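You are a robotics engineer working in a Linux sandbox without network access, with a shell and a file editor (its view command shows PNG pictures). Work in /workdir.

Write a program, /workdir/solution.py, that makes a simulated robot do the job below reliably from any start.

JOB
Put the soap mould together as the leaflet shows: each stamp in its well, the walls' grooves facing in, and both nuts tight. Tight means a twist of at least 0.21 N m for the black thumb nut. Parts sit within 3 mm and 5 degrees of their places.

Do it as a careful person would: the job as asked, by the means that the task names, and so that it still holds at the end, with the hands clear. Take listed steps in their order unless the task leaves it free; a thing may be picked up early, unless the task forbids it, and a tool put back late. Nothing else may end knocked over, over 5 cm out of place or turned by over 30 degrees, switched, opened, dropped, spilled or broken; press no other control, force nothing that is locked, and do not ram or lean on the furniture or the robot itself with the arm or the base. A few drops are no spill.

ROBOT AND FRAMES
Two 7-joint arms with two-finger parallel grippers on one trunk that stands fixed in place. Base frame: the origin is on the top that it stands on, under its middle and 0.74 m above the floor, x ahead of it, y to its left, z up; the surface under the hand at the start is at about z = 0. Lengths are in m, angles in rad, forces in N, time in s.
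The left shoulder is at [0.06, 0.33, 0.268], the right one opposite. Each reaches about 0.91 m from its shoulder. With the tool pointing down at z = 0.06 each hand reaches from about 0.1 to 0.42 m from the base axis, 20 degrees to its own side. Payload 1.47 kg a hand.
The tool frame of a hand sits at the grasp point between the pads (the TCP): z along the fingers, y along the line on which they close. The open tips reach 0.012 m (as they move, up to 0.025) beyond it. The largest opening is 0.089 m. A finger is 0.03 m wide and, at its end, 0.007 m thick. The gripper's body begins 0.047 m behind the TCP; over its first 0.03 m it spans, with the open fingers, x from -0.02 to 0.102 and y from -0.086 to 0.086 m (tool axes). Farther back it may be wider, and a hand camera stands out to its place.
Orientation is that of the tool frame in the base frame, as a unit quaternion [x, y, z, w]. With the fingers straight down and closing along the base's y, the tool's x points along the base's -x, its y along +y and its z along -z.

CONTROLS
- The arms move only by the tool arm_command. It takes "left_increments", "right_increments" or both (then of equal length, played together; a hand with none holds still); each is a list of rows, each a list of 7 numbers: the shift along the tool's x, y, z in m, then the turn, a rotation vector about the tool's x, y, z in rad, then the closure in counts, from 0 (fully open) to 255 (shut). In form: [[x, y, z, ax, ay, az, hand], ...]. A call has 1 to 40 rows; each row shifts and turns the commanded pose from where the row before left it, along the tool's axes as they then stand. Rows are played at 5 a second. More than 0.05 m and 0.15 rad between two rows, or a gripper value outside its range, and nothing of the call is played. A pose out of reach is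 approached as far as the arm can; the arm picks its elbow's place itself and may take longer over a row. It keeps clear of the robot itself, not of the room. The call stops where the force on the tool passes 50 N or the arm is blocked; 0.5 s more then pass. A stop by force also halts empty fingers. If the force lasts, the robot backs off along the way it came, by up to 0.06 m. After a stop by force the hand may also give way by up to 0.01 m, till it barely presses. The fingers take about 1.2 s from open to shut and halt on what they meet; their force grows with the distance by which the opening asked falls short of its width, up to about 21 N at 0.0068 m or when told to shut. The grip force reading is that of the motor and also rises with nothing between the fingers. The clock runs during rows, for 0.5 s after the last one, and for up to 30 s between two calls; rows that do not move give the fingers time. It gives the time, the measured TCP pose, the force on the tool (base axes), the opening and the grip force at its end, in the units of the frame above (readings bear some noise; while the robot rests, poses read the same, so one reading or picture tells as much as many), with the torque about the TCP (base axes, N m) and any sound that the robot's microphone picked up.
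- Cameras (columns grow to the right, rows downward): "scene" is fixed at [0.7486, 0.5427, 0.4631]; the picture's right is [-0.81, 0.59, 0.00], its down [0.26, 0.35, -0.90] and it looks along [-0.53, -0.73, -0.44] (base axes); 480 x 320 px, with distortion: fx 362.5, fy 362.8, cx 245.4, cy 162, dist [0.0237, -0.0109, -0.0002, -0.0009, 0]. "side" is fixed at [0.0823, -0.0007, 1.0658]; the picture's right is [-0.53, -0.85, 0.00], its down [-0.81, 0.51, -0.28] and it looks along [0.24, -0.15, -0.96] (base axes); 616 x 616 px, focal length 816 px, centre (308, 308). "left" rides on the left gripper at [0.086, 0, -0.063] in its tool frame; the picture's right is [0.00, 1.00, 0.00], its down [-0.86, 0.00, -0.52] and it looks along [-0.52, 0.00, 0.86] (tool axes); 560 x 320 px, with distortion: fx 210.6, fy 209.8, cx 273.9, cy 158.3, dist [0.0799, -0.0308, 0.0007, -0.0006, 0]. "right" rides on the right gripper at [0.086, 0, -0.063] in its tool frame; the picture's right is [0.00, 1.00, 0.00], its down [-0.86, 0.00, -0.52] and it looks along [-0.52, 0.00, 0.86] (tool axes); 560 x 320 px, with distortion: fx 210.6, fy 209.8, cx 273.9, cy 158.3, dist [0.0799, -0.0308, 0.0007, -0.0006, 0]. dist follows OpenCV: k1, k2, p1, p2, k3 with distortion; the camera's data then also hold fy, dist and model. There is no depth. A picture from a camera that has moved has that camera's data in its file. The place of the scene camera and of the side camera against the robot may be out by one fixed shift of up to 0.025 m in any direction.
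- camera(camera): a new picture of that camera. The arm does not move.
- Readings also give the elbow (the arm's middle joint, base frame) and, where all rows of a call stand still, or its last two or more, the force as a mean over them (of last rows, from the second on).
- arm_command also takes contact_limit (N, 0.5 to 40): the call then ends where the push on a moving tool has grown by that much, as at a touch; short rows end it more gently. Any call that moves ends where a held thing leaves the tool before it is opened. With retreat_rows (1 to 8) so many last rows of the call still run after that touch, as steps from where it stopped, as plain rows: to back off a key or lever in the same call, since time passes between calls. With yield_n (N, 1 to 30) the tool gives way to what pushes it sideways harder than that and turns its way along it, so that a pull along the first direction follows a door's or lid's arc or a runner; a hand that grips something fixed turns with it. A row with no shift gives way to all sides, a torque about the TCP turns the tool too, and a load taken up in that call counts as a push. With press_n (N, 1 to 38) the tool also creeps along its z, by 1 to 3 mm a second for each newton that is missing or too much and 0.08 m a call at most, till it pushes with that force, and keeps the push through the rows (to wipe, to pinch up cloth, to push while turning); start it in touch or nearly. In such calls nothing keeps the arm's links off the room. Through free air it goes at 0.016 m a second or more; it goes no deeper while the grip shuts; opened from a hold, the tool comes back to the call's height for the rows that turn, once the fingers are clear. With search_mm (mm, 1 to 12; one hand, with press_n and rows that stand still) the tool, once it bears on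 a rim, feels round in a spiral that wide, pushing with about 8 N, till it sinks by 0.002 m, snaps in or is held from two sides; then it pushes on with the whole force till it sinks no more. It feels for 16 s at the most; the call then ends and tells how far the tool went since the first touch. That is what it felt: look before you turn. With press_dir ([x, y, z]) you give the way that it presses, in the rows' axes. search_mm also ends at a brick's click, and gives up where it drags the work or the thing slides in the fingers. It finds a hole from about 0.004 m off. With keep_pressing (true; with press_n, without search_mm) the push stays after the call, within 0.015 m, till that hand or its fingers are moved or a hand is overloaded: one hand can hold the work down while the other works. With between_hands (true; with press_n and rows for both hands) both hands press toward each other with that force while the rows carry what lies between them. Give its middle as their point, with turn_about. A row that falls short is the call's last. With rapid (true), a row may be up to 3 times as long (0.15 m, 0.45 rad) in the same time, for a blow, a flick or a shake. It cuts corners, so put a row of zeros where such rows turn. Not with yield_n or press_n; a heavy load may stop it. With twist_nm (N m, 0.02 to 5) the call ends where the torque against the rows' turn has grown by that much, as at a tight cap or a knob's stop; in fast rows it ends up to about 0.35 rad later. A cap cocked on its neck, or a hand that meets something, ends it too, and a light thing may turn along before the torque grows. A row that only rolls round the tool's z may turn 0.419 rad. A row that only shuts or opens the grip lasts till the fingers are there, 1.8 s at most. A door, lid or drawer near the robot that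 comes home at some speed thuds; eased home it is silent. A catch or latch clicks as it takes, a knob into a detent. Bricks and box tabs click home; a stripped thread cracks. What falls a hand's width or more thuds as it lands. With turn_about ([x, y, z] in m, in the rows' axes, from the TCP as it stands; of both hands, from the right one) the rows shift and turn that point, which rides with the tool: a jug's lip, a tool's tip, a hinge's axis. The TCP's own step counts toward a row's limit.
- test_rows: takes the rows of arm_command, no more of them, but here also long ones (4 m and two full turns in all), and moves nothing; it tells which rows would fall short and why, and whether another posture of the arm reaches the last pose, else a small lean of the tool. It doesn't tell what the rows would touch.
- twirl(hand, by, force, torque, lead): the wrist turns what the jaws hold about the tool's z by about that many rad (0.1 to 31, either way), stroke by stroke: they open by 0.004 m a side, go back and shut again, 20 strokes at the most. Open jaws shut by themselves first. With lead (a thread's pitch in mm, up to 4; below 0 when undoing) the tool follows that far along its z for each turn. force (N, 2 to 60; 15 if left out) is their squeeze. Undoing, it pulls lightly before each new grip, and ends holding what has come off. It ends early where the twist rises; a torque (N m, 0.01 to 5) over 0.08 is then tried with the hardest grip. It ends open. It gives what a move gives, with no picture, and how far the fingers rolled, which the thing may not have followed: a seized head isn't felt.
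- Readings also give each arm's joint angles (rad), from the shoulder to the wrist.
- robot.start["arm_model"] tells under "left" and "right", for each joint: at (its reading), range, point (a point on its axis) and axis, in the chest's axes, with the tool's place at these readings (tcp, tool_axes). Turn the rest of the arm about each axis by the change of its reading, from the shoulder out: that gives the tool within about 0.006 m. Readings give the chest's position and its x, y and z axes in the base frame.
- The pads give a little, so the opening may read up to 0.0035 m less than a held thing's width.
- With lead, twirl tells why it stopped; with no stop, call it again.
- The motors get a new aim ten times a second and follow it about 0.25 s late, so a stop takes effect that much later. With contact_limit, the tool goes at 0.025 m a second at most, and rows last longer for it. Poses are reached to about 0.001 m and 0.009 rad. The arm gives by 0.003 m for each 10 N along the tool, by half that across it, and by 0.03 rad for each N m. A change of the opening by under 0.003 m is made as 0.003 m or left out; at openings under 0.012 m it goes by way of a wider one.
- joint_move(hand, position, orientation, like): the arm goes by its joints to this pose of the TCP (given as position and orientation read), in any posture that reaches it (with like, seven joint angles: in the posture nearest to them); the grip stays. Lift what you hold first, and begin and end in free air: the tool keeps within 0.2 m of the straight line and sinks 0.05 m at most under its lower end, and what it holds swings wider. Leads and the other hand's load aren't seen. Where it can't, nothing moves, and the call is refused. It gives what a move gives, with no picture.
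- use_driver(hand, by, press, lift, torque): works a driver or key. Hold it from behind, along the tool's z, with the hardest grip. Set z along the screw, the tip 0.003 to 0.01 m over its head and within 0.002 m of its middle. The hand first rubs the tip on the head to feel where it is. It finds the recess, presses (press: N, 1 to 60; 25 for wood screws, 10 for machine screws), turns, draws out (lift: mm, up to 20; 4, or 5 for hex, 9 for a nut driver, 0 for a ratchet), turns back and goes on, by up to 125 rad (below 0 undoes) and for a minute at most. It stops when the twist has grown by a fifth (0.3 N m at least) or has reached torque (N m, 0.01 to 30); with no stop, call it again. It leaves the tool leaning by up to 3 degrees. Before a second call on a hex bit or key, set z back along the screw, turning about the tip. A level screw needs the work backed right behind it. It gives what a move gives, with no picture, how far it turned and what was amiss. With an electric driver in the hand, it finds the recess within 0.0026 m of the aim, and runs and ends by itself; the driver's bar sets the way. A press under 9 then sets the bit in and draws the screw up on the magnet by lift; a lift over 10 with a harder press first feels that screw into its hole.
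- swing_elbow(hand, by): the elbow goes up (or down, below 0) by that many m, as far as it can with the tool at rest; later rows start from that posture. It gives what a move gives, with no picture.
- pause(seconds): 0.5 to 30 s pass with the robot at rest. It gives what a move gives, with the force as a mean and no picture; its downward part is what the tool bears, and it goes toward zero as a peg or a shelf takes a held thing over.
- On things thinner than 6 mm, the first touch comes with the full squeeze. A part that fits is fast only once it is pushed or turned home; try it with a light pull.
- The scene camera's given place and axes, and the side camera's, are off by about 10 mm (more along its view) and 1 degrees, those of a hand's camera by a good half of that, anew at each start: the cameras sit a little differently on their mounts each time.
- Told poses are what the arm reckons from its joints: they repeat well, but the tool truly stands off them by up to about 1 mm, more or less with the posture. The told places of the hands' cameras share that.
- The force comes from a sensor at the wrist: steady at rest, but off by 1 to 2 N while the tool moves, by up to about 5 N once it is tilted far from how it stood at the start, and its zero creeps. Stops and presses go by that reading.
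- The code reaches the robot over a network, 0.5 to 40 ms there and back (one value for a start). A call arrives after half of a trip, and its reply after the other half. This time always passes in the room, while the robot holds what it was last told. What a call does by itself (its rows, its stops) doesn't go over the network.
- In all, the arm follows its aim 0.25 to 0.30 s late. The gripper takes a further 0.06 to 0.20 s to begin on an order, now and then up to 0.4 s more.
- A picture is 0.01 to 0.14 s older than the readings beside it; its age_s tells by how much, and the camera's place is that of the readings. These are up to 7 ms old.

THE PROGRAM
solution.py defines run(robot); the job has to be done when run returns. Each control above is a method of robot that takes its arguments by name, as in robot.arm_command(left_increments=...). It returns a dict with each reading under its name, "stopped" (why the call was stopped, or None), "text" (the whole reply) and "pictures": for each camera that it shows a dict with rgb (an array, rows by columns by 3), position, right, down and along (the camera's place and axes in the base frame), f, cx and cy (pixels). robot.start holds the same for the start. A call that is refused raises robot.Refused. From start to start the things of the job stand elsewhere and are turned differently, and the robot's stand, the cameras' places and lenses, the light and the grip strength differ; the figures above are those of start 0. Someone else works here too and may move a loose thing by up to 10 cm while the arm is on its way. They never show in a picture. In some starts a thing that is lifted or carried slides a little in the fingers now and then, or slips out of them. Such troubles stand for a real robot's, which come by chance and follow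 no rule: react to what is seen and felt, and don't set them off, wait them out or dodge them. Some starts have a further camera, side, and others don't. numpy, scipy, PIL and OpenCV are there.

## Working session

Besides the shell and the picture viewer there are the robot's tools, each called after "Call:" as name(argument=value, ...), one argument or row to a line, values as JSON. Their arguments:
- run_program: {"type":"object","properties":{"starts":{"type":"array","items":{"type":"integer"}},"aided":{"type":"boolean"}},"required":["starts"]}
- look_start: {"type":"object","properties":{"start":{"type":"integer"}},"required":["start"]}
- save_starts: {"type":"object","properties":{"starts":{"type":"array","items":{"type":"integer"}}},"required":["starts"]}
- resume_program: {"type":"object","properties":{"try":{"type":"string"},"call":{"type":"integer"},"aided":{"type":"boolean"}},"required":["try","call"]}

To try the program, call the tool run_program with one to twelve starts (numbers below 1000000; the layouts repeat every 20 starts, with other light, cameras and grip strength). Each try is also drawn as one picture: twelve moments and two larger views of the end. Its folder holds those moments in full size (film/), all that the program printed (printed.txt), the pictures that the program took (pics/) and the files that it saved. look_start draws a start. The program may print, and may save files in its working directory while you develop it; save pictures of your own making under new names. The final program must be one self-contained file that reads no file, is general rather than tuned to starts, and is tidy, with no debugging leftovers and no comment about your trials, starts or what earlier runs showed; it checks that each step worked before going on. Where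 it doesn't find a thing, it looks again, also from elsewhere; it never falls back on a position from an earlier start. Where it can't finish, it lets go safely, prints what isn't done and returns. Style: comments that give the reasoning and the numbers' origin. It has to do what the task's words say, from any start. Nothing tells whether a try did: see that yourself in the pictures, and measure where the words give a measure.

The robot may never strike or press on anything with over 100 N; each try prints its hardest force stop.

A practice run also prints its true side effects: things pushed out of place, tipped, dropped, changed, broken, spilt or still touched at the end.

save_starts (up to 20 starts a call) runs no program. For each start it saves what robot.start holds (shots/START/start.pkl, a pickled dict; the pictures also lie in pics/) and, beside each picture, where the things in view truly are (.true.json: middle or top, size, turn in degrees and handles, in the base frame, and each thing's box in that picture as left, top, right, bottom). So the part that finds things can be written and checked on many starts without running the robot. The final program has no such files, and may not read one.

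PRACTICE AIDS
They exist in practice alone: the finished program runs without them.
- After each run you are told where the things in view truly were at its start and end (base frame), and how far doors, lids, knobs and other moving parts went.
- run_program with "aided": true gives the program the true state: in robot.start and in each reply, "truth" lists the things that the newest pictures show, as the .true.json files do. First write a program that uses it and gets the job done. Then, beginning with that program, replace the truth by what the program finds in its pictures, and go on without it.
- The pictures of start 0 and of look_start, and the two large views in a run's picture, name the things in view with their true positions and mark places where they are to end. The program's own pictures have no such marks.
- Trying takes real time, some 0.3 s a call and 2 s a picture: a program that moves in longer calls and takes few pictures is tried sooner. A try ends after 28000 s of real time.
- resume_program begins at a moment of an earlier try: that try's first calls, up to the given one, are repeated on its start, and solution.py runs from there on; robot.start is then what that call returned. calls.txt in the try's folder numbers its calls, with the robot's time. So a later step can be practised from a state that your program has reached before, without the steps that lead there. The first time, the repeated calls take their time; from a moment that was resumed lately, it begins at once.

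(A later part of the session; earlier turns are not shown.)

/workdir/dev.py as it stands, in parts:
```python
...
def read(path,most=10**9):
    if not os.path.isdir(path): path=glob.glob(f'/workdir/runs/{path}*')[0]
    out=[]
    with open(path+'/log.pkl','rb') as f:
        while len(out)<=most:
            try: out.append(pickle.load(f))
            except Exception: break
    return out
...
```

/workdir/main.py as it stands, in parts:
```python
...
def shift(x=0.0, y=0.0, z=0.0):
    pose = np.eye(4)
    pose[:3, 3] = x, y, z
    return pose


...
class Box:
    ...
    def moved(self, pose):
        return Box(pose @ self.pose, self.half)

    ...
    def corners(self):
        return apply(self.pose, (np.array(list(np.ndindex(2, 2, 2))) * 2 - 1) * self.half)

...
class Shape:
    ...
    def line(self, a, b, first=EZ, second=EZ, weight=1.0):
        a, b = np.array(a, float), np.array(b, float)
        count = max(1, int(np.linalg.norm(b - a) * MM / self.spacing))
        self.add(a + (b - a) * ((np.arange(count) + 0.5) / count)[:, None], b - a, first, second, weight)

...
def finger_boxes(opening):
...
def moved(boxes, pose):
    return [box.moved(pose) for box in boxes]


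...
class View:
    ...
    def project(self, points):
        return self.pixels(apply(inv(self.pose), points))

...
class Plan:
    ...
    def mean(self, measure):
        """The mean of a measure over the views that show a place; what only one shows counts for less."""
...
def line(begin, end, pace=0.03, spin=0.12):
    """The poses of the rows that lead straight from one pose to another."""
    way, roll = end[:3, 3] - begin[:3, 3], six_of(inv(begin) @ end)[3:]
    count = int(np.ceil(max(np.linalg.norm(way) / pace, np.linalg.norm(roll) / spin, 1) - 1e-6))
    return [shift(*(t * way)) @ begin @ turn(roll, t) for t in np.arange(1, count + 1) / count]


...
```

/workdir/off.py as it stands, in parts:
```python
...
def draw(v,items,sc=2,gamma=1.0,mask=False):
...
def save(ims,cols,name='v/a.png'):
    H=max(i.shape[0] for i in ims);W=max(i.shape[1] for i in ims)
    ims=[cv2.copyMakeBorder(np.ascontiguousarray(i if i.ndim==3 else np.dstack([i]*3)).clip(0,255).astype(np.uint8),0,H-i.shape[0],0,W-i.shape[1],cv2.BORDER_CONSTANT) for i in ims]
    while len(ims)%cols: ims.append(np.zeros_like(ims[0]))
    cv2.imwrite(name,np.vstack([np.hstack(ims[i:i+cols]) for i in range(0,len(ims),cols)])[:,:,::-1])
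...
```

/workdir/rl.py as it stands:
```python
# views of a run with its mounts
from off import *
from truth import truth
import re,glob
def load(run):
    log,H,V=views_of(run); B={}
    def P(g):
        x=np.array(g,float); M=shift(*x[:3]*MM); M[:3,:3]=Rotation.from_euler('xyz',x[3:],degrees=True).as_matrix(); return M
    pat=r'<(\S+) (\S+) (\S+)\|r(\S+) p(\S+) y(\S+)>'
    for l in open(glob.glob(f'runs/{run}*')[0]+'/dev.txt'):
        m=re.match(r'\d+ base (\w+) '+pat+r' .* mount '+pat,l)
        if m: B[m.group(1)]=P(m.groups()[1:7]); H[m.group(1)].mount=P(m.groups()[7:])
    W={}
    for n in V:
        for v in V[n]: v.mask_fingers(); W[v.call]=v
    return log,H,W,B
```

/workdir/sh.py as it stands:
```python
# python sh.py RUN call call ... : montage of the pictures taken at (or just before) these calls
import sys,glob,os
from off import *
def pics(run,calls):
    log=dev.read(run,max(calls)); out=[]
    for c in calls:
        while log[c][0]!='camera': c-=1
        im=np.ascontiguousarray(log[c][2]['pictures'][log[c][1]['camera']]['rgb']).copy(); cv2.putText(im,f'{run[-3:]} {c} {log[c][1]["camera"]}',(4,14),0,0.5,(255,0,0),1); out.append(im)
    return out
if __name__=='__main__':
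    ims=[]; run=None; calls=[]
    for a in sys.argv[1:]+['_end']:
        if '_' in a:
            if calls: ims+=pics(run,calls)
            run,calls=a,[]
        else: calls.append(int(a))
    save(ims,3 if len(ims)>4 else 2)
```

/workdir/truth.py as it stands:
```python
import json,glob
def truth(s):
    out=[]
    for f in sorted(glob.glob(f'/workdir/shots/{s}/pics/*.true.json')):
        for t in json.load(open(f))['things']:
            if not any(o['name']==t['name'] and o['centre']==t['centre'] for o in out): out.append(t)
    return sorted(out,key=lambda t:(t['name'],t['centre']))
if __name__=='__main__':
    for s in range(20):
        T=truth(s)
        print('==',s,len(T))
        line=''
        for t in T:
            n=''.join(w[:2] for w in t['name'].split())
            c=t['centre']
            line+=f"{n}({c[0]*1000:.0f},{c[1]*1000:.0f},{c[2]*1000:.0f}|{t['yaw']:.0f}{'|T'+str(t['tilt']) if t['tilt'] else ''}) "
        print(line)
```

```bash
cd /workdir && export OMP_NUM_THREADS=1 OPENBLAS_NUM_THREADS=1 && grep "^[0-9]* found" runs/020_start104/dev.txt | head -9 | cut -c1-200; python sh.py 020_start105 735 741 743 020_start104 615 838 846
```

```text
77 found lavender stamp 2 <256.9 -330.0 16.1|r-1.2 p2.1 y-0.0> 0.75 <320.8 -339.0 15.7|r-1.2 p1.4 y-0.0> 0.73
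77 found pine stamp 2 <378.7 -385.8 15.9|r-0.3 p0.5 y-0.0> 0.79 <378.9 -316.0 15.3|r-0.5 p-0.3 y0.0> 0.72
77 found honey stamp 2 <451.0 -385.8 15.8|r0.0 p-1.7 y-0.0> 0.85 <436.0 -328.0 15.7|r-0.7 p-0.4 y0.0> 0.74
77 found long wall 2 <282.3 195.1 27.6|r0.6 p-0.0 y90.1> 0.81 <230.2 195.1 27.6|r1.1 p0.1 y90.0> 0.80
77 found short wall 2 <386.5 259.5 27.7|r-0.3 p-0.1 y90.1> 0.83 <386.6 131.2 27.8|r-0.5 p0.3 y89.7> 0.77
77 found long divider 1 <334.4 195.0 28.2|r-179.6 p0.3 y90.1> 0.83
77 found cross divider 2 <438.3 262.6 25.6|r0.1 p1.1 y90.1> 0.83 <438.4 128.4 27.4|r0.0 p0.3 y89.8> 0.76
77 found clamp bar 1 <261.0 -457.9 11.4|r6.5 p0.5 y175.1> 0.54
77 found thumb nut 2 <221.1 -269.1 9.0|r0.3 p-1.0 y0.0> 0.68 <214.9 422.4 14.9|r-2.2 p13.8 y-0.3> 0.40
```

View /workdir/v/a.png

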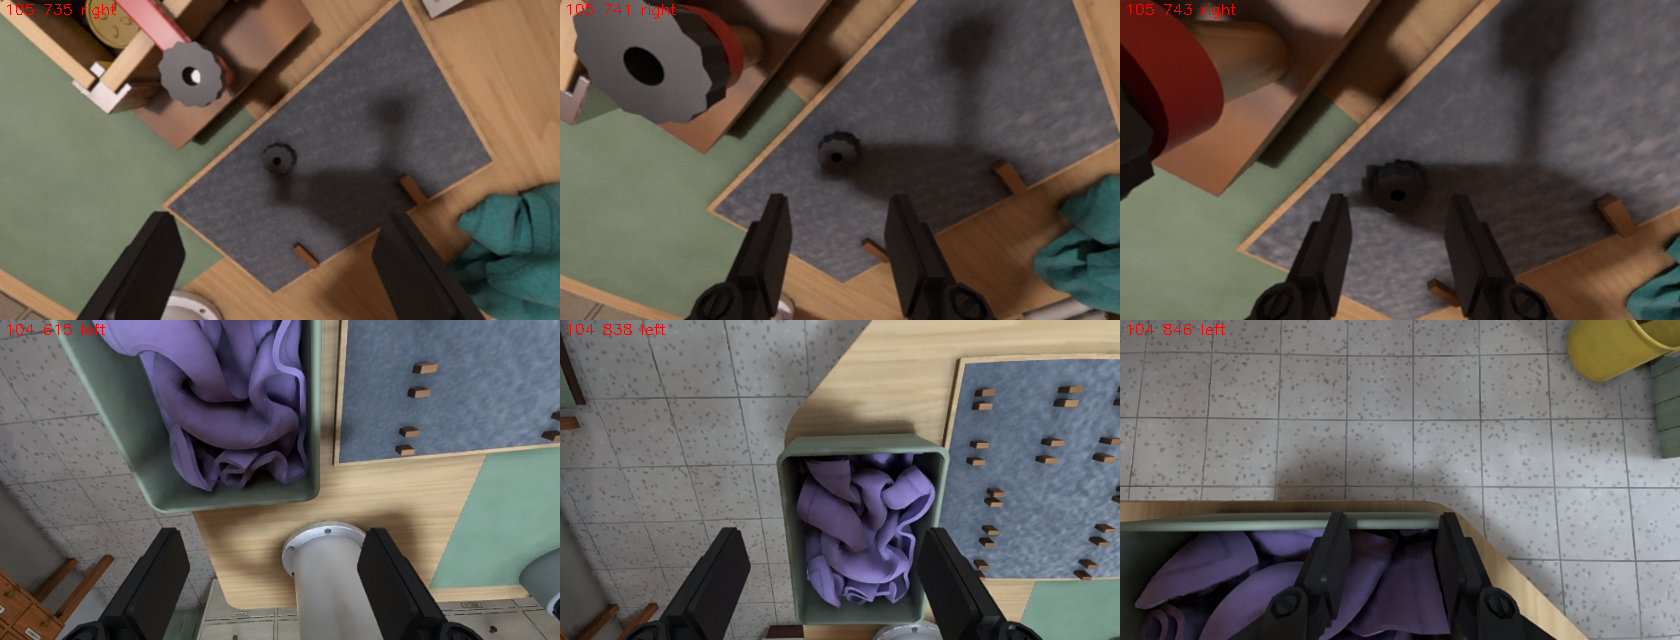

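```bash
cd /workdir && export OMP_NUM_THREADS=1 OPENBLAS_NUM_THREADS=1 && python - <<'E'
from sh import *
log=dev.read('020_start104',80)
calls=[i for i,l in enumerate(log) if l[0]=='camera' and l[1]['camera']=='right'][:6]
save(pics('020_start104',calls),3)
E
```

```text
(no output)
```

View /workdir/v/a.png

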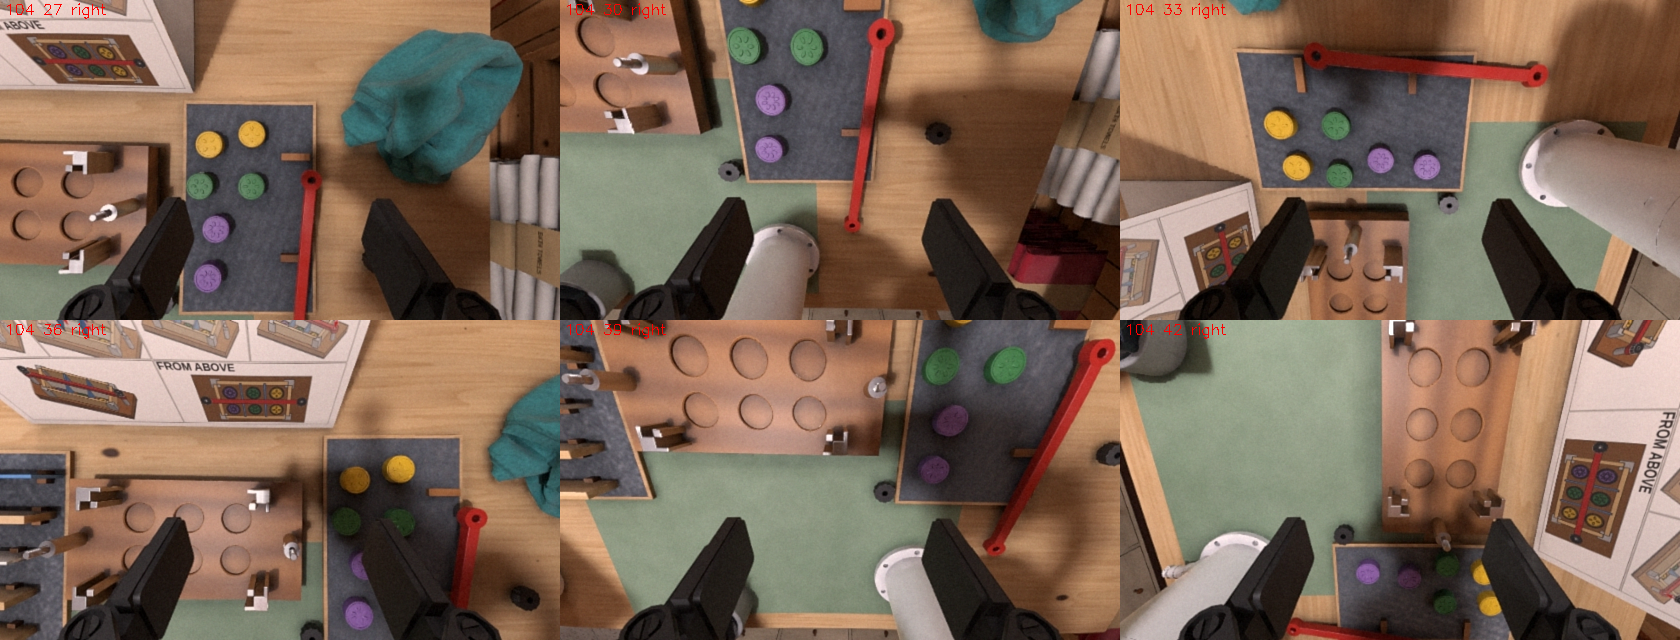

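```bash
cd /workdir && export OMP_NUM_THREADS=1 OPENBLAS_NUM_THREADS=1 && python - <<'E'
from sh import *
for run,c,pts in (('020_start104',30,[(370,128),(385,128),(378,140)]),('020_start104',36,[(520,272),(532,277)]),('020_start105',743,[(268,185),(287,185),(278,203),(320,195),(250,150)]),('020_start104',615,[(195,68),(212,175),(288,110)])):
    log=dev.read(run,c); im=log[c][2]['pictures'][log[c][1]['camera']]['rgb']
    print(run,c,[im[y-1:y+2,x-1:x+2].reshape(-1,3).mean(0).round().tolist() for x,y in pts])
E
echo; sed -n '1,200p' runs/020_start103/dev.txt | sed -n '16,75p' | cut -c1-200
```

```text
020_start104 30 [[21.0, 11.0, 6.0], [28.0, 17.0, 14.0], [34.0, 26.0, 24.0]]
020_start104 36 [[20.0, 14.0, 11.0], [20.0, 14.0, 11.0]]
020_start105 743 [[25.0, 18.0, 14.0], [23.0, 16.0, 13.0], [24.0, 16.0, 12.0], [40.0, 29.0, 23.0], [68.0, 67.0, 70.0]]
020_start104 615 [[47.0, 39.0, 56.0], [40.0, 45.0, 42.0], [52.0, 38.0, 47.0]]

83   measure lavender stamp <172.8 -367.3 6.9|r-1.3 p-0.2 y0.0> 0.77 -> <173.0 -367.2 7.2|r-0.0 p-0.0 y-45.6> 0.76
83 direct lavender stamp right <3.0 0.0 26.4|r180.0 p24.0 y-0.0> 0.0540 7.10 [-0.30 -0.44 0.00 3.09 -0.02 0.91 -0.02] 4.92
89   last look [-1.3 0.2 -1.0]m 0.74 96.10
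89   measure lavender stamp <172.4 -367.3 6.7|r-1.2 p0.2 y-0.0> 0.73 -> <172.8 -367.2 7.2|r-0.0 p0.0 y0.0> 0.72
91   last look [0.2 -0.4 0.2]m 0.61 97.32
91   measure lavender stamp <172.5 -367.4 7.2|r-1.1 p0.8 y-0.0> 0.70 -> <172.8 -367.3 7.2|r-0.0 p0.0 y-0.0> 0.68
94   shut 0.0351 [0.00 0.64 0.12] [-0.07 -0.01 0.03]
97 MISHAP the lavender stamp slipped out of the fingers <368.9 36.6 156.9|r0.8 p1.1 y50.0>
104   measure lavender stamp <319.7 -244.6 15.5|r-1.0 p2.3 y-0.0> 0.80 -> <319.7 -244.6 15.5|r-1.1 p2.2 y1.3> 0.80
104 direct lavender stamp right <0.0 0.0 23.5|r180.0 p-0.0 y0.0> 0.0540 0.32 [0.32 -0.20 0.00 2.90 -0.02 0.48 -0.68] 1.00
110   last look [-0.0 0.1 -0.1]m 0.82 91.87
110   measure lavender stamp <319.6 -244.6 15.4|r2.0 p0.2 y118.3> 0.80 -> <319.8 -244.5 15.3|r0.0 p0.0 y118.3> 0.76
112   last look [-0.1 -0.4 0.3]m 0.79 102.75
112   measure lavender stamp <319.9 -244.6 15.9|r-0.9 p0.7 y-0.0> 0.78 -> <319.9 -244.6 15.9|r-0.9 p0.7 y-0.0> 0.78
115   shut 0.0351 [-0.29 0.34 0.42] [-0.05 -0.04 0.01]
120   in hand [0.67 -0.19 0.02] [0.68 -0.25 0.02] [0.67 -0.19 0.02]
120   base <0.0 -0.2 -0.0|r-0.0 p0.0 y-0.1> 0.77 393.58 0.77
122   in hand [0.53 0.01 0.01] [0.51 0.25 0.00] [0.53 0.01 0.01]
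123   feed [0.2 0.2 1.1]m [-0.04 0.00 0.65] [-0.07 -0.02 -0.01] True
135   check lavender stamp <0.1 -0.8 0.1|r-2.0 p-1.3 y0.0> 0.80 218.53
142   refresh lavender stamp <368.9 36.6 20.0|r0.0 p-0.0 y0.0> 0.0000 0.0000
142 found lavender stamp 1
185 found lavender stamp 1 <187.8 596.0 7.6|r1.3 p0.1 y0.0> 0.56
193   refresh lavender stamp <186.2 596.3 6.0|r0.1 p1.0 y0.0> 0.34 127.68
193 found lavender stamp 1 <178.9 514.8 17.4|r97.6 p-0.1 y0.6> 0.52
199   refresh lavender stamp <178.8 515.3 17.7|r96.0 p-0.4 y2.6> 0.49 113.05
199   measure lavender stamp <178.7 515.6 18.3|r96.0 p-0.3 y2.0> 0.49 -> <178.9 515.7 24.3|r86.0 p-0.0 y-0.8> 0.55
199 handover lavender stamp left <-18.2 -0.0 -8.0|r-76.0 p90.0 y-76.0> <0.0 -0.0 23.5|r180.0 p-0.0 y-90.0> <360.0 0.0 230.0|r-0.0 p45.0 y-90.0>
204   last look [2.8 -1.1 0.4]m 0.47 71.63
204   measure lavender stamp <178.2 516.0 26.1|r85.2 p-0.0 y-1.3> 0.48 -> <178.2 516.0 26.1|r85.2 p-0.0 y-1.3> 0.48
206   last look [1.2 -0.1 1.3]m 0.31 91.56
206   measure lavender stamp <179.3 516.6 28.1|r86.2 p-0.1 y-2.7> 0.47 -> <179.3 516.6 28.1|r86.2 p-0.1 y-2.7> 0.47
209   shut 0.0117 [-0.39 -0.02 -0.21] [0.09 -0.04 0.03]
211 MISHAP the fingers did not get the lavender stamp 
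219   refresh lavender stamp <179.2 517.1 27.9|r83.9 p0.3 y0.8> 0.19 87.67
219 found lavender stamp 1 <240.5 515.9 15.5|r57.0 p-3.0 y-4.4> 0.51
225   refresh lavender stamp <241.5 515.1 15.7|r56.3 p-2.4 y-3.5> 0.23 112.44
225 found lavender stamp 1 <179.4 522.4 26.0|r55.7 p5.8 y-81.4> 0.57
231   refresh lavender stamp <179.8 524.0 25.6|r61.1 p6.2 y-80.8> 0.42 111.34
231 found lavender stamp 1 <283.0 592.8 19.8|r-6.0 p-14.5 y0.9> 0.46
237   refresh lavender stamp <283.2 592.0 18.7|r-7.8 p-13.2 y0.7> 0.29 151.72
237 found lavender stamp 1 <167.8 517.4 11.7|r20.5 p-0.9 y179.5> 0.64
287   refresh lavender stamp <168.2 515.6 6.9|r21.3 p1.3 y-179.7> 0.15 124.64
287 found lavender stamp 1 <255.1 528.6 17.4|r1.9 p-7.6 y-0.1> 0.47
293   refresh lavender stamp <255.6 529.4 18.0|r2.5 p-8.3 y-0.1> 0.38 145.73
293 found lavender stamp 1 <172.2 514.8 12.9|r52.4 p7.1 y-80.2> 0.53
299   refresh lavender stamp <172.5 514.3 11.9|r52.6 p7.5 y-79.7> 0.17 117.65
299 found lavender stamp 1 <194.6 570.4 7.6|r-1.3 p4.2 y-0.1> 0.48
305   refresh lavender stamp <193.8 571.1 9.3|r-5.1 p6.7 y-0.2> 0.34 129.49
305 found lavender stamp 1 <180.3 518.1 17.8|r68.7 p1.6 y92.6> 0.46
355   refresh lavender stamp <181.2 519.7 19.5|r68.1 p1.5 y92.3> 0.41 123.81
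355 found lavender stamp 1 <236.4 518.0 22.1|r93.6 p-0.1 y97.1> 0.47
361   refresh lavender stamp <236.0 517.3 20.0|r93.6 p-0.3 y99.4> 0.30 88.28
361 found lavender stamp 1 <179.8 523.5 25.5|r57.5 p4.8 y-82.6> 0.53
367   refresh lavender stamp <180.0 526.6 27.3|r59.0 p5.4 y-81.6> 0.30 113.37
367 found lavender stamp 1 <181.6 523.0 15.3|r64.9 p3.0 y-84.9> 0.49
367   measure lavender stamp <181.5 523.0 15.2|r65.0 p2.9 y-85.2> 0.49 -> <181.5 523.0 15.2|r65.0 p2.9 y-85.2> 0.49
367 direct lavender stamp left <3.0 0.0 26.4|r180.0 p24.0 y-0.0> 0.0540 10.34 [-2.28 -0.34 0.70 3.10 1.41 0.95 -2.75] 2.82
370 MISHAP the lavender stamp is out of reach this way 
378   refresh lavender stamp <180.1 522.9 13.4|r63.2 p0.1 y-83.5> 0.43 109.10
```

```bash
cd /workdir && grep -n "MISHAP" runs/020_start108/dev.txt | head -8 | cut -c1-160; sed -n '/direct long wall/,$p' runs/020_start108/dev.txt | head -64 | cut -c1-200
```

```text
57:203 MISHAP the pine stamp is no longer where it was 
92:306 MISHAP the honey stamp slipped out of the fingers <376.5 -84.6 133.2|r-0.0 p0.5 y76.2>
103:332 MISHAP the honey stamp slipped out of the fingers <454.4 43.8 48.9|r5.1 p-88.9 y169.6>
117:377 MISHAP the honey stamp is out of reach this way 
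150:458 MISHAP the long wall does not sit right 
202:553 MISHAP the long wall did not go into its seat 
254:657 MISHAP the long wall did not go into its seat 
307:762 MISHAP the long wall did not go into its seat 
422 direct long wall left <26.5 -0.0 23.7|r180.0 p-30.0 y180.0> 0.0280 4.47 [-0.81 -0.52 0.00 3.10 0.40 1.01 -2.68] 3.27
428   last look [0.0 0.4 0.1]m 0.97 116.83
428   measure long wall <189.3 345.3 27.1|r1.2 p-0.0 y89.1> 0.86 -> <189.3 345.3 27.1|r1.2 p-0.0 y89.1> 0.86
430   last look [-0.2 0.2 0.2]m 0.94 113.00
430   measure long wall <189.2 345.4 27.0|r1.0 p-0.0 y89.0> 0.86 -> <189.2 345.4 27.0|r1.0 p-0.0 y89.0> 0.86
433   shut 0.0100 [-0.04 1.03 0.73] [-0.06 -0.02 0.03]
438   in hand [0.50 0.00 -0.00] [0.85 9.06 -0.01] [0.86 8.01 -0.57]
438   SLID <0.0 0.0 -9.1|r-0.0 p0.0 y0.0>
438   base <-0.2 0.4 -0.0|r0.0 p-0.0 y0.0> 0.83 302.00 0.83
440   in hand [0.86 0.03 -0.01] [0.87 0.30 0.00] [0.89 -1.33 -0.68]
441   feed [0.1 -0.2 26.6]m [-0.85 -0.48 0.62] [-30.0 -40.0 20.0]m True
442   in hand [0.86 -0.03 -0.01] [0.87 0.81 0.01] [0.89 -1.36 -0.78]
443   rubbed 0.0009 [-0.0 -0.5 24.7]m [-0.43 -0.64 -0.66] [-0.13 0.01 -0.01]
444   feed [-0.1 -0.4 8.3]m [-0.35 0.12 -0.68] [-0.15 -0.07 0.06] True
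445   in hand [0.87 0.04 -0.02] [0.87 0.34 0.00] [0.87 -2.19 -1.05]
446   rubbed 0.0009 [-0.0 -0.3 7.4]m [-0.35 0.30 0.78] [-0.20 -0.05 0.07]
447   feed [-0.0 -0.3 7.4]m [-0.55 0.22 0.72] [-0.15 -0.06 0.06] True
458   check long wall <-1.5 0.3 3.1|r2.4 p1.2 y-0.1> 0.45 422.04
458 MISHAP the long wall does not sit right 
464   measure long wall <370.3 364.1 26.8|r-0.5 p-0.1 y-92.4> 0.88 -> <370.3 364.1 26.8|r-0.5 p-0.1 y-92.4> 0.88
464 direct long wall left <14.0 -0.0 27.0|r180.0 p-0.0 y180.0> 0.0170 1.50 [-0.07 -0.16 0.00 2.80 0.00 0.50 1.46] 1.02
469   last look [0.3 -0.4 0.4]m 0.95 98.96
469   measure long wall <370.6 364.1 27.4|r-0.7 p0.0 y-92.5> 0.89 -> <370.8 364.2 27.9|r-0.0 p0.0 y-92.5> 0.85
471   last look [-0.0 -0.2 -0.5]m 0.91 104.39
471   measure long wall <370.6 364.1 27.4|r-0.7 p-0.1 y-92.4> 0.89 -> <370.8 364.3 27.9|r-0.0 p0.0 y-92.4> 0.86
474   shut 0.0100 [-0.64 0.22 0.30] [0.03 -0.06 0.00]
479   in hand [0.88 -0.02 -0.01] [0.88 0.03 -0.01] [0.88 -0.05 0.00]
479   base <0.8 0.4 -0.0|r0.0 p-0.0 y-0.1> 0.77 218.29 0.77
481   in hand [0.90 -0.03 -0.01] [0.90 0.03 -0.02] [0.90 -0.01 -0.09]
482   feed [-0.4 -0.2 39.8]m [-0.52 0.23 0.55] [-0.09 -0.04 -0.01] True
483   rubbed 0.0009 [-0.5 0.2 39.6]m [-0.72 -0.28 3.57] [0.00 -0.07 0.06]
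484   in hand [0.86 0.02 -0.00] [0.86 0.04 0.00] [0.86 -0.06 0.22]
485   rubbed 0.0014 [-0.9 0.1 39.5]m [-0.35 -0.32 3.93] [-0.22 0.02 -0.03]
486   rubbed 0.0019 [-0.3 -0.4 39.4]m [-0.25 -0.86 3.62] [20.0 -10.0 20.0]m
487   in hand [0.92 -0.10 0.01] [0.92 -0.08 -0.00] [0.81 -0.26 1.07]
488   rubbed 0.0024 [-0.3 -0.4 39.3]m [0.39 -0.73 3.81] [-0.03 -0.06 -0.03]
489   rubbed 0.0014 [-0.2 -0.7 39.3]m [0.40 -0.42 2.94] [-0.02 -0.09 -0.04]
500   in hand [0.85 -0.13 -0.00] [0.89 -0.38 -0.00] [0.79 -0.64 1.00]
500   base <0.2 0.2 -0.1|r0.0 p-0.0 y-0.0> 0.74 584.04 0.74
502   in hand [0.88 -0.13 -0.00] [0.91 -0.39 -0.00] [0.83 -0.57 0.94]
503   feed [0.1 0.1 39.6]m [-0.76 0.22 0.66] [0.02 -0.05 -0.01] True
504   rubbed 0.0009 [-0.2 -0.4 39.1]m [-0.25 0.60 4.06] [0.17 0.08 -0.02]
505   in hand [0.85 -0.11 -0.00] [0.91 -0.50 -0.02] [0.93 -0.77 -0.08]
506   rubbed 0.0014 [-0.1 -0.4 38.8]m [-0.37 -0.20 3.46] [-0.07 -0.02 -0.03]
507   rubbed 0.0019 [0.0 -0.6 38.7]m [-0.09 -0.05 3.26] [-0.03 -0.07 0.04]
508   in hand [0.84 -0.11 -0.01] [0.91 -0.51 -0.01] [0.92 -0.90 -0.01]
509   rubbed 0.0024 [0.1 -0.4 38.6]m [0.74 -0.12 3.33] [-40.0 -10.0 -30.0]m
510   rubbed 0.0014 [0.1 0.1 38.5]m [0.04 -0.38 3.29] [-0.04 0.03 -0.07]
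521   in hand [0.78 -0.13 0.00] [0.67 0.23 0.01] [0.89 -1.16 0.01]
521   base <0.1 0.1 -0.1|r0.0 p-0.0 y-0.0> 0.75 585.73 0.75
523   in hand [0.81 -0.13 0.01] [0.91 -0.79 -0.01] [0.93 -1.14 0.00]
524   feed [0.2 0.1 38.5]m [-0.06 0.03 0.99] [0.0 -10.0 -20.0]m True
525   rubbed 0.0009 [-0.0 -0.3 38.4]m [-1.31 1.35 6.00] [30.0 30.0 -20.0]m
526   in hand [0.81 -0.16 0.01] [0.89 -0.70 -0.01] [0.92 -1.10 -0.02]
527   rubbed 0.0014 [-0.1 -0.1 38.3]m [-0.05 -0.72 3.42] [-0.07 0.01 0.00]
528   rubbed 0.0019 [0.4 -0.2 38.2]m [0.64 -0.35 3.66] [-0.06 0.05 -0.07]
529   in hand [0.77 -0.14 0.01] [0.67 0.41 0.01] [0.84 -1.77 -0.70]
530   rubbed 0.0024 [0.1 -0.0 38.0]m [0.82 -0.68 3.68] [0.07 0.01 -0.01]
531   rubbed 0.0014 [-0.4 0.2 38.1]m [-0.31 -0.73 3.62] [0.02 0.02 0.05]
542   in hand [0.69 -0.08 0.01] [0.66 0.17 0.01] [0.89 -1.83 0.16]
542   base <0.1 0.2 -0.1|r-0.0 p-0.0 y-0.0> 0.76 590.24 0.76
544   in hand [0.73 -0.07 0.03] [0.70 -0.08 0.01] [0.92 -1.75 -0.09]
545   feed [0.6 -0.1 37.9]m [0.11 0.29 0.52] [-40.0 10.0 -20.0]m True
546   rubbed 0.0009 [0.5 -0.3 37.9]m [-0.38 1.31 5.41] [-0.02 0.11 -0.04]
```

```bash
cd /workdir && sed -n '/direct long wall/,$p' runs/020_start106/dev.txt | grep -v "last look\|measure" | head -56 | cut -c1-180
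```

```text
309 direct long wall left <-4.3 -0.0 26.6|r180.0 p10.0 y180.0> 0.0280 0.50 [0.83 -0.36 0.00 2.95 -0.07 0.72 -0.21] 1.27
319   shut 0.0101 [-0.35 0.38 0.77] [-0.07 -0.10 0.01]
324   in hand [0.83 0.03 0.01] [0.83 0.17 -0.01] [0.83 -0.02 0.02]
324   base <1.0 0.1 -0.0|r0.0 p-0.0 y-0.1> 0.79 194.30 0.79
326   in hand [0.85 0.05 0.03] [0.85 0.07 0.02] [0.85 -0.23 0.18]
327   feed [0.4 0.1 36.3]m [-0.29 0.19 1.15] [-0.02 -0.10 0.03] True
328   rubbed 0.0009 [0.1 0.6 35.7]m [-1.91 5.02 4.74] [-0.15 -0.02 -0.06]
329   aside [-0.3 -0.2 35.1]m [0.64 -0.02 0.88] [-0.08 -0.14 0.05]
330   feed [0.1 -0.5 8.2]m [0.21 0.79 0.65] [-0.04 -0.09 0.02] True
331   in hand [0.88 0.04 0.06] [0.88 0.05 0.06] [0.91 -0.34 0.32]
332   rubbed 0.0009 [-0.1 -0.5 6.6]m [0.13 2.22 0.62] [-0.01 -0.07 0.01]
333   aside [-0.2 -1.0 6.4]m [0.37 1.00 0.25] [-0.03 -0.08 0.02]
334   feed [-0.1 -1.0 0.2]m [0.11 -0.01 0.95] [-0.01 -0.08 -0.01] True
345   check long wall <-0.0 0.5 -0.4|r-0.2 p0.2 y-0.1> 0.78 396.23
351 direct long wall left <14.0 -0.0 -32.0|r0.0 p-0.0 y-180.0> 0.0170 2.71 [-0.11 -0.22 0.00 2.84 0.00 0.52 -1.64] 1.01
360   stopped short 0.0056 stopped in row 6 (left hand): the force on the tool changed by as much as was asked; the commanded pose now lies on the row's line, as far along as the t
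361 MISHAP the fingers did not get down beside the long wall 
369 direct long wall left <0.0 0.0 32.0|r180.0 p-0.0 y0.0> 0.0170 2.20 [-0.06 -0.22 0.00 2.84 0.00 0.52 -1.60] 1.01
378   stopped short 0.0056 stopped in row 5 (left hand): the force on the tool changed by as much as was asked; the commanded pose now lies on the row's line, as far along as the t
379 MISHAP the fingers did not get down beside the long wall 
387 direct long wall left <-14.0 -0.0 -32.0|r0.0 p-0.0 y-180.0> 0.0170 2.28 [-0.01 -0.22 0.00 2.84 0.00 0.52 -1.55] 1.01
396   stopped short 0.0054 stopped in row 6 (left hand): the force on the tool changed by as much as was asked; the commanded pose now lies on the row's line, as far along as the t
397 MISHAP the fingers did not get down beside the long wall 
405 direct long wall left <-27.0 0.0 32.0|r180.0 p-0.0 y0.0> 0.0220 2.35 [-0.15 -0.21 0.00 2.84 0.00 0.52 -1.69] 1.01
414   stopped short 0.0057 stopped in row 6 (left hand): the force on the tool changed by as much as was asked; the commanded pose now lies on the row's line, as far along as the t
415 MISHAP the fingers did not get down beside the long wall 
423 direct long wall left <-14.0 -0.0 32.0|r180.0 p-0.0 y180.0> 0.0170 2.21 [-0.11 -0.22 0.00 2.84 0.00 0.52 1.50] 2.06
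432   stopped short 0.0054 stopped in row 6 (left hand): the force on the tool changed by as much as was asked; the commanded pose now lies on the row's line, as far along as the t
433 MISHAP the fingers did not get down beside the long wall 
441 direct long wall left <-40.0 0.0 32.0|r180.0 p-0.0 y0.0> 0.0220 1.96 [-0.19 -0.21 0.00 2.83 0.00 0.52 -1.73] 1.01
450   stopped short 0.0058 stopped in row 5 (left hand): the force on the tool changed by as much as was asked; the commanded pose now lies on the row's line, as far along as the t
451 MISHAP the fingers did not get down beside the long wall 
459 direct long wall left <27.0 -0.0 -32.0|r-0.0 p-0.0 y0.0> 0.0220 2.23 [-0.15 -0.21 0.00 2.83 0.00 0.52 1.45] 2.02
468   stopped short 0.0057 stopped in row 5 (left hand): the force on the tool changed by as much as was asked; the commanded pose now lies on the row's line, as far along as the t
469 MISHAP the fingers did not get down beside the long wall 
477 direct long wall left <0.0 -0.0 -32.0|r-0.0 p-0.0 y0.0> 0.0170 2.36 [-0.06 -0.22 0.00 2.84 0.00 0.52 1.54] 2.10
486   stopped short 0.0052 stopped in row 6 (left hand): the force on the tool changed by as much as was asked; the commanded pose now lies on the row's line, as far along as the t
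487 MISHAP the fingers did not get down beside the long wall 
495 direct long wall left <27.0 0.0 32.0|r180.0 p-0.0 y0.0> 0.0170 3.28 [0.03 -0.22 0.00 2.84 0.00 0.52 -1.51] 1.01
504   stopped short 0.0056 stopped in row 6 (left hand): the force on the tool changed by as much as was asked; the commanded pose now lies on the row's line, as far along as the t
505 MISHAP the fingers did not get down beside the long wall 
513 direct long wall left <14.0 -0.0 32.0|r180.0 p-0.0 y180.0> 0.0170 2.69 [-0.01 -0.22 0.00 2.84 0.00 0.52 1.59] 2.14
522   stopped short 0.0052 stopped in row 6 (left hand): the force on the tool changed by as much as was asked; the commanded pose now lies on the row's line, as far along as the t
523 MISHAP the fingers did not get down beside the long wall 
531 direct long wall left <40.0 0.0 32.0|r180.0 p-0.0 y0.0> 0.0170 2.42 [0.07 -0.22 0.00 2.84 0.00 0.52 -1.47] 1.00
540   stopped short 0.0054 stopped in row 6 (left hand): the force on the tool changed by as much as was asked; the commanded pose now lies on the row's line, as far along as the t
541 MISHAP the fingers did not get down beside the long wall 
549 direct long wall left <-40.0 -0.0 32.0|r180.0 p-0.0 y180.0> 0.0220 1.91 [-0.19 -0.21 0.00 2.83 0.00 0.52 1.41] 1.99
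558   stopped short 0.0057 stopped in row 6 (left hand): the force on the tool changed by as much as was asked; the commanded pose now lies on the row's line, as far along as the t
559 MISHAP the fingers did not get down beside the long wall 
567 direct long wall left <27.0 -0.0 32.0|r180.0 p-0.0 y180.0> 0.0170 3.03 [0.03 -0.22 0.00 2.84 0.00 0.52 1.63] 2.17
576   stopped short 0.0055 stopped in row 6 (left hand): the force on the tool changed by as much as was asked; the commanded pose now lies on the row's line, as far along as the t
577 MISHAP the fingers did not get down beside the long wall 
585 direct long wall left <-44.3 -0.0 -31.7|r0.0 p-10.0 y-180.0> 0.0170 2.71 [0.16 -0.18 0.00 2.80 -0.31 0.58 -1.11] 1.25
594   stopped short 0.0050 stopped in row 6 (left hand): the force on the tool changed by as much as was asked; the commanded pose now lies on the row's line, as far along as the t
596   shut 0.0101 [-0.88 0.13 0.53] [0.08 -0.13 -0.03]
```

```bash
cd /workdir && export OMP_NUM_THREADS=1 OPENBLAS_NUM_THREADS=1 && python - <<'E'
from sh import *
log=dev.read('020_start106',600)
for c in (360,378,396,414,432,450,468,594):
    a,b=log[c-1][2],log[c][2]
    print(c,np.array(b['left_position'])*1000,'F',np.array(b['left_ft_force'])-a['left_ft_force'],'T',np.array(b['left_wrist_torque'])-a['left_wrist_torque'],b['left_opening'],b['left_orientation'])
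log=dev.read('020_start107',700)
for c,l in enumerate(log):
    if l[0]=='arm_command' and l[1].get('contact_limit')==4 and l[2]['stopped']:
        a,b=log[c-1][2],l[2]; h=list(l[1])[0].split('_')[0]
        print(c,h,np.array(b[h+'_position'])*1000,'F',np.array(b[h+'_ft_force'])-a[h+'_ft_force'],'T',np.array(b[h+'_wrist_torque'])-a[h+'_wrist_torque'],b[h+'_opening'])
E
grep -A3 "handover\|stopped short" runs/020_start107/dev.txt | grep "handover\|stopped short\|shut\|offered" | cut -c1-150 | head -24; python sh.py 020_start106 351 358 594 020_start108 458
```

```text
360 [360.7 362.3  65.6] F [0.  0.2 0.4] T [-0.03  0.    0.01] 0.0169 [0.72, -0.694, -0.001, 0.001]
378 [360.2 348.   65.6] F [ 0.  -0.4  0.7] T [ 0.03 -0.02  0.  ] 0.018 [0.72, -0.694, 0.0, 0.0]
396 [360.9 334.   65.4] F [0.1 0.3 1.1] T [ 0.   -0.01  0.  ] 0.0173 [0.719, -0.695, 0.001, -0.001]
414 [360.  375.7  65.8] F [ 0.1  0.  -0.3] T [0.02 0.02 0.  ] 0.0223 [0.719, -0.695, 0.002, 0.0]
432 [360.  361.6  65.4] F [0.3 0.1 0.5] T [0.   0.05 0.  ] 0.0176 [0.697, 0.718, 0.001, -0.002]
450 [358.6 388.1  65.8] F [0.2 0.  0.2] T [0.04 0.01 0.  ] 0.0227 [0.719, -0.695, 0.001, 0.001]
468 [359.6 374.6  65.7] F [0.2 0.1 0.4] T [-0.01 -0.01  0.  ] 0.022 [0.697, 0.718, 0.0, -0.001]
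594 [362.3 303.8  64.7] F [-0.1  0.1  0.5] T [-0.01 -0.03  0.01] 0.0173 [0.717, -0.691, -0.064, -0.061]
459 right [371.   42.8  30.3] F [-0.1 -0.3  0.9] T [ 0.02  0.   -0.01] 0.0525
514 left [371.9  42.7  30.2] F [ 0.  -0.2  0.8] T [ 0.06 -0.01  0.  ] 0.0522
533 left [371.5  43.2  30.4] F [0.1 0.2 0.8] T [-0.01  0.02  0.  ] 0.0522
552 right [372.1  43.5  30.2] F [ 0.2 -1.   0.9] T [0.05 0.02 0.01] 0.0525
571 right [358.1  38.3  30.3] F [-0.1 -0.2  0.3] T [-0.02 -0.02  0.02] 0.0525
590 left [358.   37.8  30.5] F [-0.2  0.2  0.5] T [0.   0.   0.01] 0.0522
609 left [358.6  37.4  30.2] F [0.  0.  0.6] T [-0.01 -0.01  0.  ] 0.0522
628 right [358.9  37.6  30.2] F [ 0.3 -0.1  0.5] T [-0.04  0.04  0.01] 0.0525
449 handover short wall right <-41.0 -20.0 -0.0|r90.0 p-0.0 y180.0> <14.0 0.0 27.0|r180.0 p-0.0 y0.0> <360.0 0.0 230.0|r-45.0 p0.0 y0.0>
459   stopped short 0.0053 stopped in row 5 (right hand): the force on the tool changed by as much as was asked; the commanded pose now lies on the ro
504 handover short wall left <-41.0 -20.0 -0.0|r90.0 p-0.0 y180.0> <14.0 -0.0 -27.0|r-0.0 p-0.0 y0.0> <360.0 0.0 230.0|r-135.0 p-0.0 y-0.0>
514   stopped short 0.0052 stopped in row 6 (left hand): the force on the tool changed by as much as was asked; the commanded pose now lies on the row
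523 handover short wall left <-41.0 -20.0 0.0|r-90.0 p-0.0 y0.0> <14.0 -0.0 -27.0|r-0.0 p-0.0 y0.0> <360.0 0.0 230.0|r-135.0 p-0.0 y-0.0>
533   stopped short 0.0054 stopped in row 5 (left hand): the force on the tool changed by as much as was asked; the commanded pose now lies on the row
542 handover short wall right <-41.0 -20.0 0.0|r-90.0 p-0.0 y0.0> <14.0 0.0 27.0|r180.0 p-0.0 y0.0> <360.0 0.0 230.0|r-45.0 p-0.0 y0.0>
552   stopped short 0.0058 stopped in row 5 (right hand): the force on the tool changed by as much as was asked; the commanded pose now lies on the ro
561 handover short wall right <27.0 -20.0 0.0|r-90.0 p-0.0 y0.0> <-14.0 0.0 -27.0|r-0.0 p0.0 y180.0> <360.0 0.0 230.0|r-135.0 p0.0 y180.0>
571   stopped short 0.0053 stopped in row 4 (right hand): the force on the tool changed by as much as was asked; the commanded pose now lies on the ro
580 handover short wall left <-27.0 -20.0 -0.0|r90.0 p-0.0 y180.0> <14.0 -0.0 -27.0|r-0.0 p-0.0 y0.0> <360.0 0.0 230.0|r-135.0 p-0.0 y-0.0>
590   stopped short 0.0054 stopped in row 4 (left hand): the force on the tool changed by as much as was asked; the commanded pose now lies on the row
599 handover short wall left <27.0 -20.0 -0.0|r90.0 p-0.0 y180.0> <-14.0 -0.0 27.0|r180.0 p-0.0 y180.0> <360.0 0.0 230.0|r-45.0 p0.0 y180.0>
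609   stopped short 0.0052 stopped in row 5 (left hand): the force on the tool changed by as much as was asked; the commanded pose now lies on the row
618 handover short wall right <-27.0 -20.0 0.0|r-90.0 p-0.0 y0.0> <14.0 0.0 27.0|r180.0 p-0.0 y0.0> <360.0 0.0 230.0|r-45.0 p-0.0 y0.0>
628   stopped short 0.0060 stopped in row 4 (right hand): the force on the tool changed by as much as was asked; the commanded pose now lies on the ro
637 handover short wall right <-27.0 -20.0 0.0|r-90.0 p-0.0 y0.0> <14.0 0.0 27.0|r180.0 p-0.0 y0.0> <360.0 0.0 230.0|r-45.0 p-0.0 y0.0>
1054   stopped short 0.0070 stopped in row 9 (right hand): the force on the tool changed by as much as was asked; the commanded pose now lies on the r
1056   shut 0.0000 [-1.14 -2.13 6.30] [0.24 0.00 0.05]
1128   stopped short 0.0131 stopped in row 6 (right hand): the force on the tool changed by as much as was asked; the commanded pose now lies on the r
1148   stopped short 0.0076 stopped in row 7 (left hand): the force on the tool changed by as much as was asked; the commanded pose now lies on the ro
1150   shut 0.0000 [0.77 0.46 3.28] [-0.06 0.14 0.05]
```

View /workdir/v/a.png

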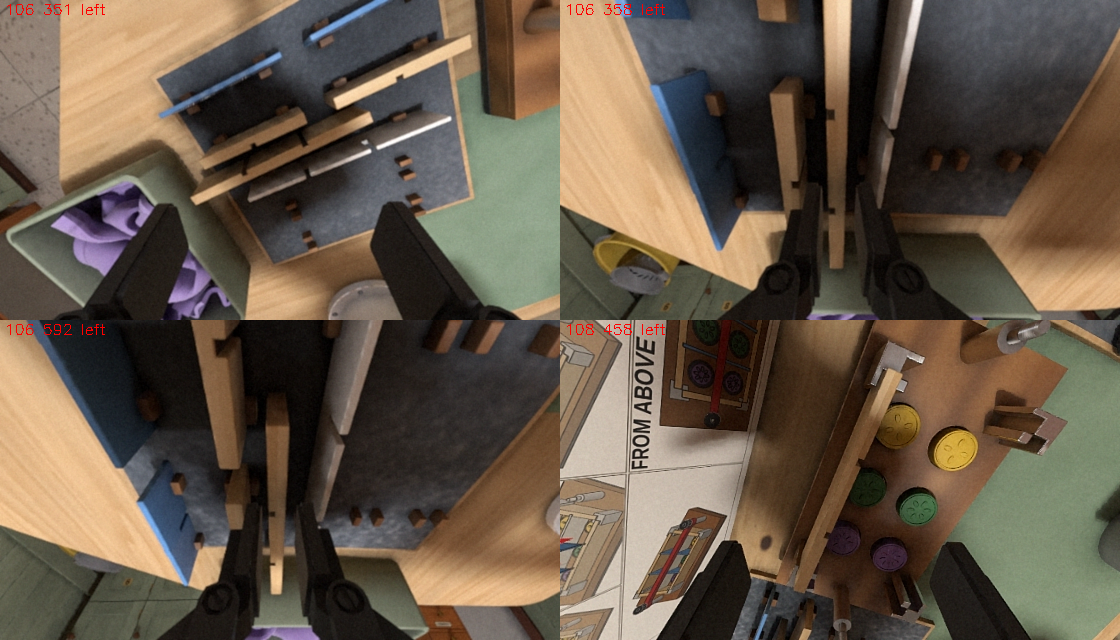

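```bash
cd /workdir && export OMP_NUM_THREADS=1 OPENBLAS_NUM_THREADS=1 && grep -A14 "handover" runs/020_start116/dev.txt | cut -c1-170 | head -40; sed -n '355,362p' runs/020_start106/calls.txt | cut -c1-400;  python - <<'E'
from sh import *
log=dev.read('020_start106',362); print(log[360][2]['text'][:900]); print(log[360][1])
E
```

```text
427 handover short wall left <41.0 22.5 -0.0|r90.0 p-0.0 y0.0> <-14.0 -0.0 27.0|r180.0 p-0.0 y180.0> <360.0 0.0 230.0|r45.0 p-0.0 y0.0>
433   last look [0.5 -0.9 0.4]m 0.90 104.33
433   measure short wall <460.7 320.8 4.5|r90.0 p-0.4 y85.2> 0.79 -> <460.8 320.9 4.9|r90.0 p-0.0 y85.2> 0.77
435   last look [-0.3 -0.9 -0.7]m 0.83 123.50
435   measure short wall <460.7 320.7 4.8|r89.9 p-0.2 y85.2> 0.78 -> <460.7 320.8 4.9|r90.0 p-0.0 y85.2> 0.77
437   stopped short 0.0019 stopped in row 5 (left hand): the force on the tool changed by as much as was asked; the commanded pose now lies on the row's line, as far alon
439   shut 0.0000 [-1.22 -0.09 3.52] [0.08 0.06 0.02]
441 MISHAP the fingers did not get the short wall 
449   refresh short wall <460.1 321.0 3.9|r90.1 p-0.1 y84.5> 0.36 201.41
449 found short wall 1 <468.7 320.2 3.6|r91.4 p-0.0 y84.6> 0.75
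449   measure short wall <468.7 320.2 3.6|r91.5 p-0.0 y84.6> 0.75 -> <469.2 320.2 5.0|r90.0 p-0.0 y84.6> 0.71
449 handover short wall left <41.0 22.5 -0.0|r90.0 p-0.0 y0.0> <-14.0 -0.0 27.0|r180.0 p-0.0 y180.0> <360.0 0.0 230.0|r45.0 p-0.0 y0.0>
455   last look [-0.6 -0.7 -0.6]m 0.90 104.49
455   measure short wall <468.9 320.1 4.8|r90.6 p-0.4 y84.6> 0.75 -> <469.0 320.1 5.0|r90.0 p-0.0 y84.7> 0.74
457   last look [-0.2 -0.9 -0.9]m 0.83 123.92
457   measure short wall <468.9 320.0 4.8|r90.0 p-0.2 y84.5> 0.76 -> <469.0 320.1 4.9|r90.0 p-0.0 y84.6> 0.75
460   shut 0.0400 [-0.11 -0.20 -0.14] [-30.0 -10.0 -10.0]m
467   offered <0.1 0.0 -0.9|r-0.3 p-0.1 y-0.1> 0.90 71.78
469   offered <0.4 -0.2 -0.9|r-0.8 p-0.4 y-0.2> 0.80 153.93
471   shut 0.0099 [-0.89 -0.13 2.91] [-0.30 -0.10 -0.08]
477   in hand [0.83 -0.13 0.00] [0.86 -0.43 0.01] [0.87 -0.65 0.07]
477   base <0.0 -0.0 0.0|r-0.0 p-0.0 y0.0> 0.65 316.77 0.65
479   in hand [0.82 -0.14 -0.01] [0.87 -0.55 -0.01] [0.88 -0.84 0.08]
481   feed [-0.0 -0.0 -1.0]m [-0.58 0.13 0.71] [-0.21 -0.03 0.01] True
492   check short wall <-0.0 -0.0 -0.5|r-0.9 p0.3 y0.0> 0.86 226.17
500   measure long divider <295.4 248.9 27.0|r0.3 p-0.1 y91.3> 0.61 -> <295.8 248.7 28.0|r0.0 p-0.0 y91.4> 0.58
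355 451.9 s arm_command
356 451.9 s camera
357 453.5 s arm_command
358 453.5 s camera
359 454.5 s arm_command
360 456.2 s arm_command
361 457.0 s arm_command
362 457.9 s arm_command
t: 456.2
left_position: [0.3607, 0.3623, 0.0656]
left_orientation: [0.72, -0.694, -0.001, 0.001]
left_ft_force: [-0.7, 0.3, 1.2]
left_wrist_torque: [-0.05, -0.11, 0.01]
left_opening: 0.0169
left_finger_force: 0.1
left_joint angles: [-0.075, -0.234, -0.037, 2.831, -0.017, 0.546, -1.63]
left_elbow: [0.0431, 0.331, 0.5649]
right_position: [0.2698, -0.4402, 0.3603]
right_orientation: [1.0, 0.002, 0.0, 0.002]
right_ft_force: [0.2, -0.1, -0.7]
right_wrist_torque: [0.03, 0.04, -0.01]
right_opening: 0.0889
right_finger_force: 0.0
right_joint angles: [-0.49, -0.812, 0.005, 2.318, 0.0, 1.634, -0.489]
right_elbow: [-0.0949, -0.247, 0.508]
left joints allow a turn about the tool's z of: [1.571, -5.411]
chest position: [0.0, 0.0001, 0.2681]
chest axes: [[1.0, 0.0, 0.0], [0.0, 1.0, 0.0], [0.0, 0.0, 1.0]]
stopped in row 6 (left hand): the force on the tool changed by as much as was asked; the commanded
{'left_increments': [[-5.0651350225194847e-08, 4.972551370663325e-09, 0.003392098179164027, 8.059272313819765e-22, -1.675857389413956e-21, 2.2390215274662436e-18, 205], [-5.0651350280706e-08, 4.9725514816856276e-09, 0.003392098179164013, 8.059272313819765e-22, -1.675857389413956e-21, 2.2390215274662436e-18, 205], [-5.0651350225194847e-08, 4.972551426174476e-09, 0.003392098179164013, 8.059272313819765e-22, -1.675857389413956e-21, 2.2390215274662436e-18, 205], [-5.0651350280706e-08, 4.9725514816856276e-09, 0.003392098179164013, 8.059272313819765e-22, -1.675857389413956e-21, 2.2390215274662436e-18, 205], [-5.0651350225194847e-08, 4.972551370663325e-09, 0.00339209817916402, 8.059272313819765e-22, -1.675857389413956e-21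, 2.2390215274662436e-18, 205], [5.551115123125783e-17, 0.0, 0.0, 8.059272313819765e-22, -1.675857389413956e-21, 2.2390215274662436e-18, 205], [5.551115123125783e-17, 0.0, 0.0, 5.041093249144093e-21, 1.7122735183282213e-21, 1.1023673231351742e-17, 205]], 'contact_limit': 4}
```

```bash
cd /workdir && export OMP_NUM_THREADS=1 OPENBLAS_NUM_THREADS=1 && python - <<'E'
from rl import *
log,H,W,B=load('020_start116')
ims=[]
for c in (467,469):
    v=W[c]; r=log[c-1][2]; g=shift(*r['left_position']); g[:3,:3]=Rotation.from_quat(r['left_orientation']).as_matrix()
    im=draw(v,[],sc=3,gamma=0.6)
    for b in moved(finger_boxes(r['left_opening']),g):
        p=(v.project(b.corners())+0.5)*3-0.5
        for i in range(8):
            for j in (1,2,4):
                if not i&j: cv2.line(im,tuple(p[i].astype(int)),tuple(p[i|j].astype(int)),(0,255,0),1)
    ims.append(im[:,300:1400])
save(ims,2)
E
```

```text
(no output)
```

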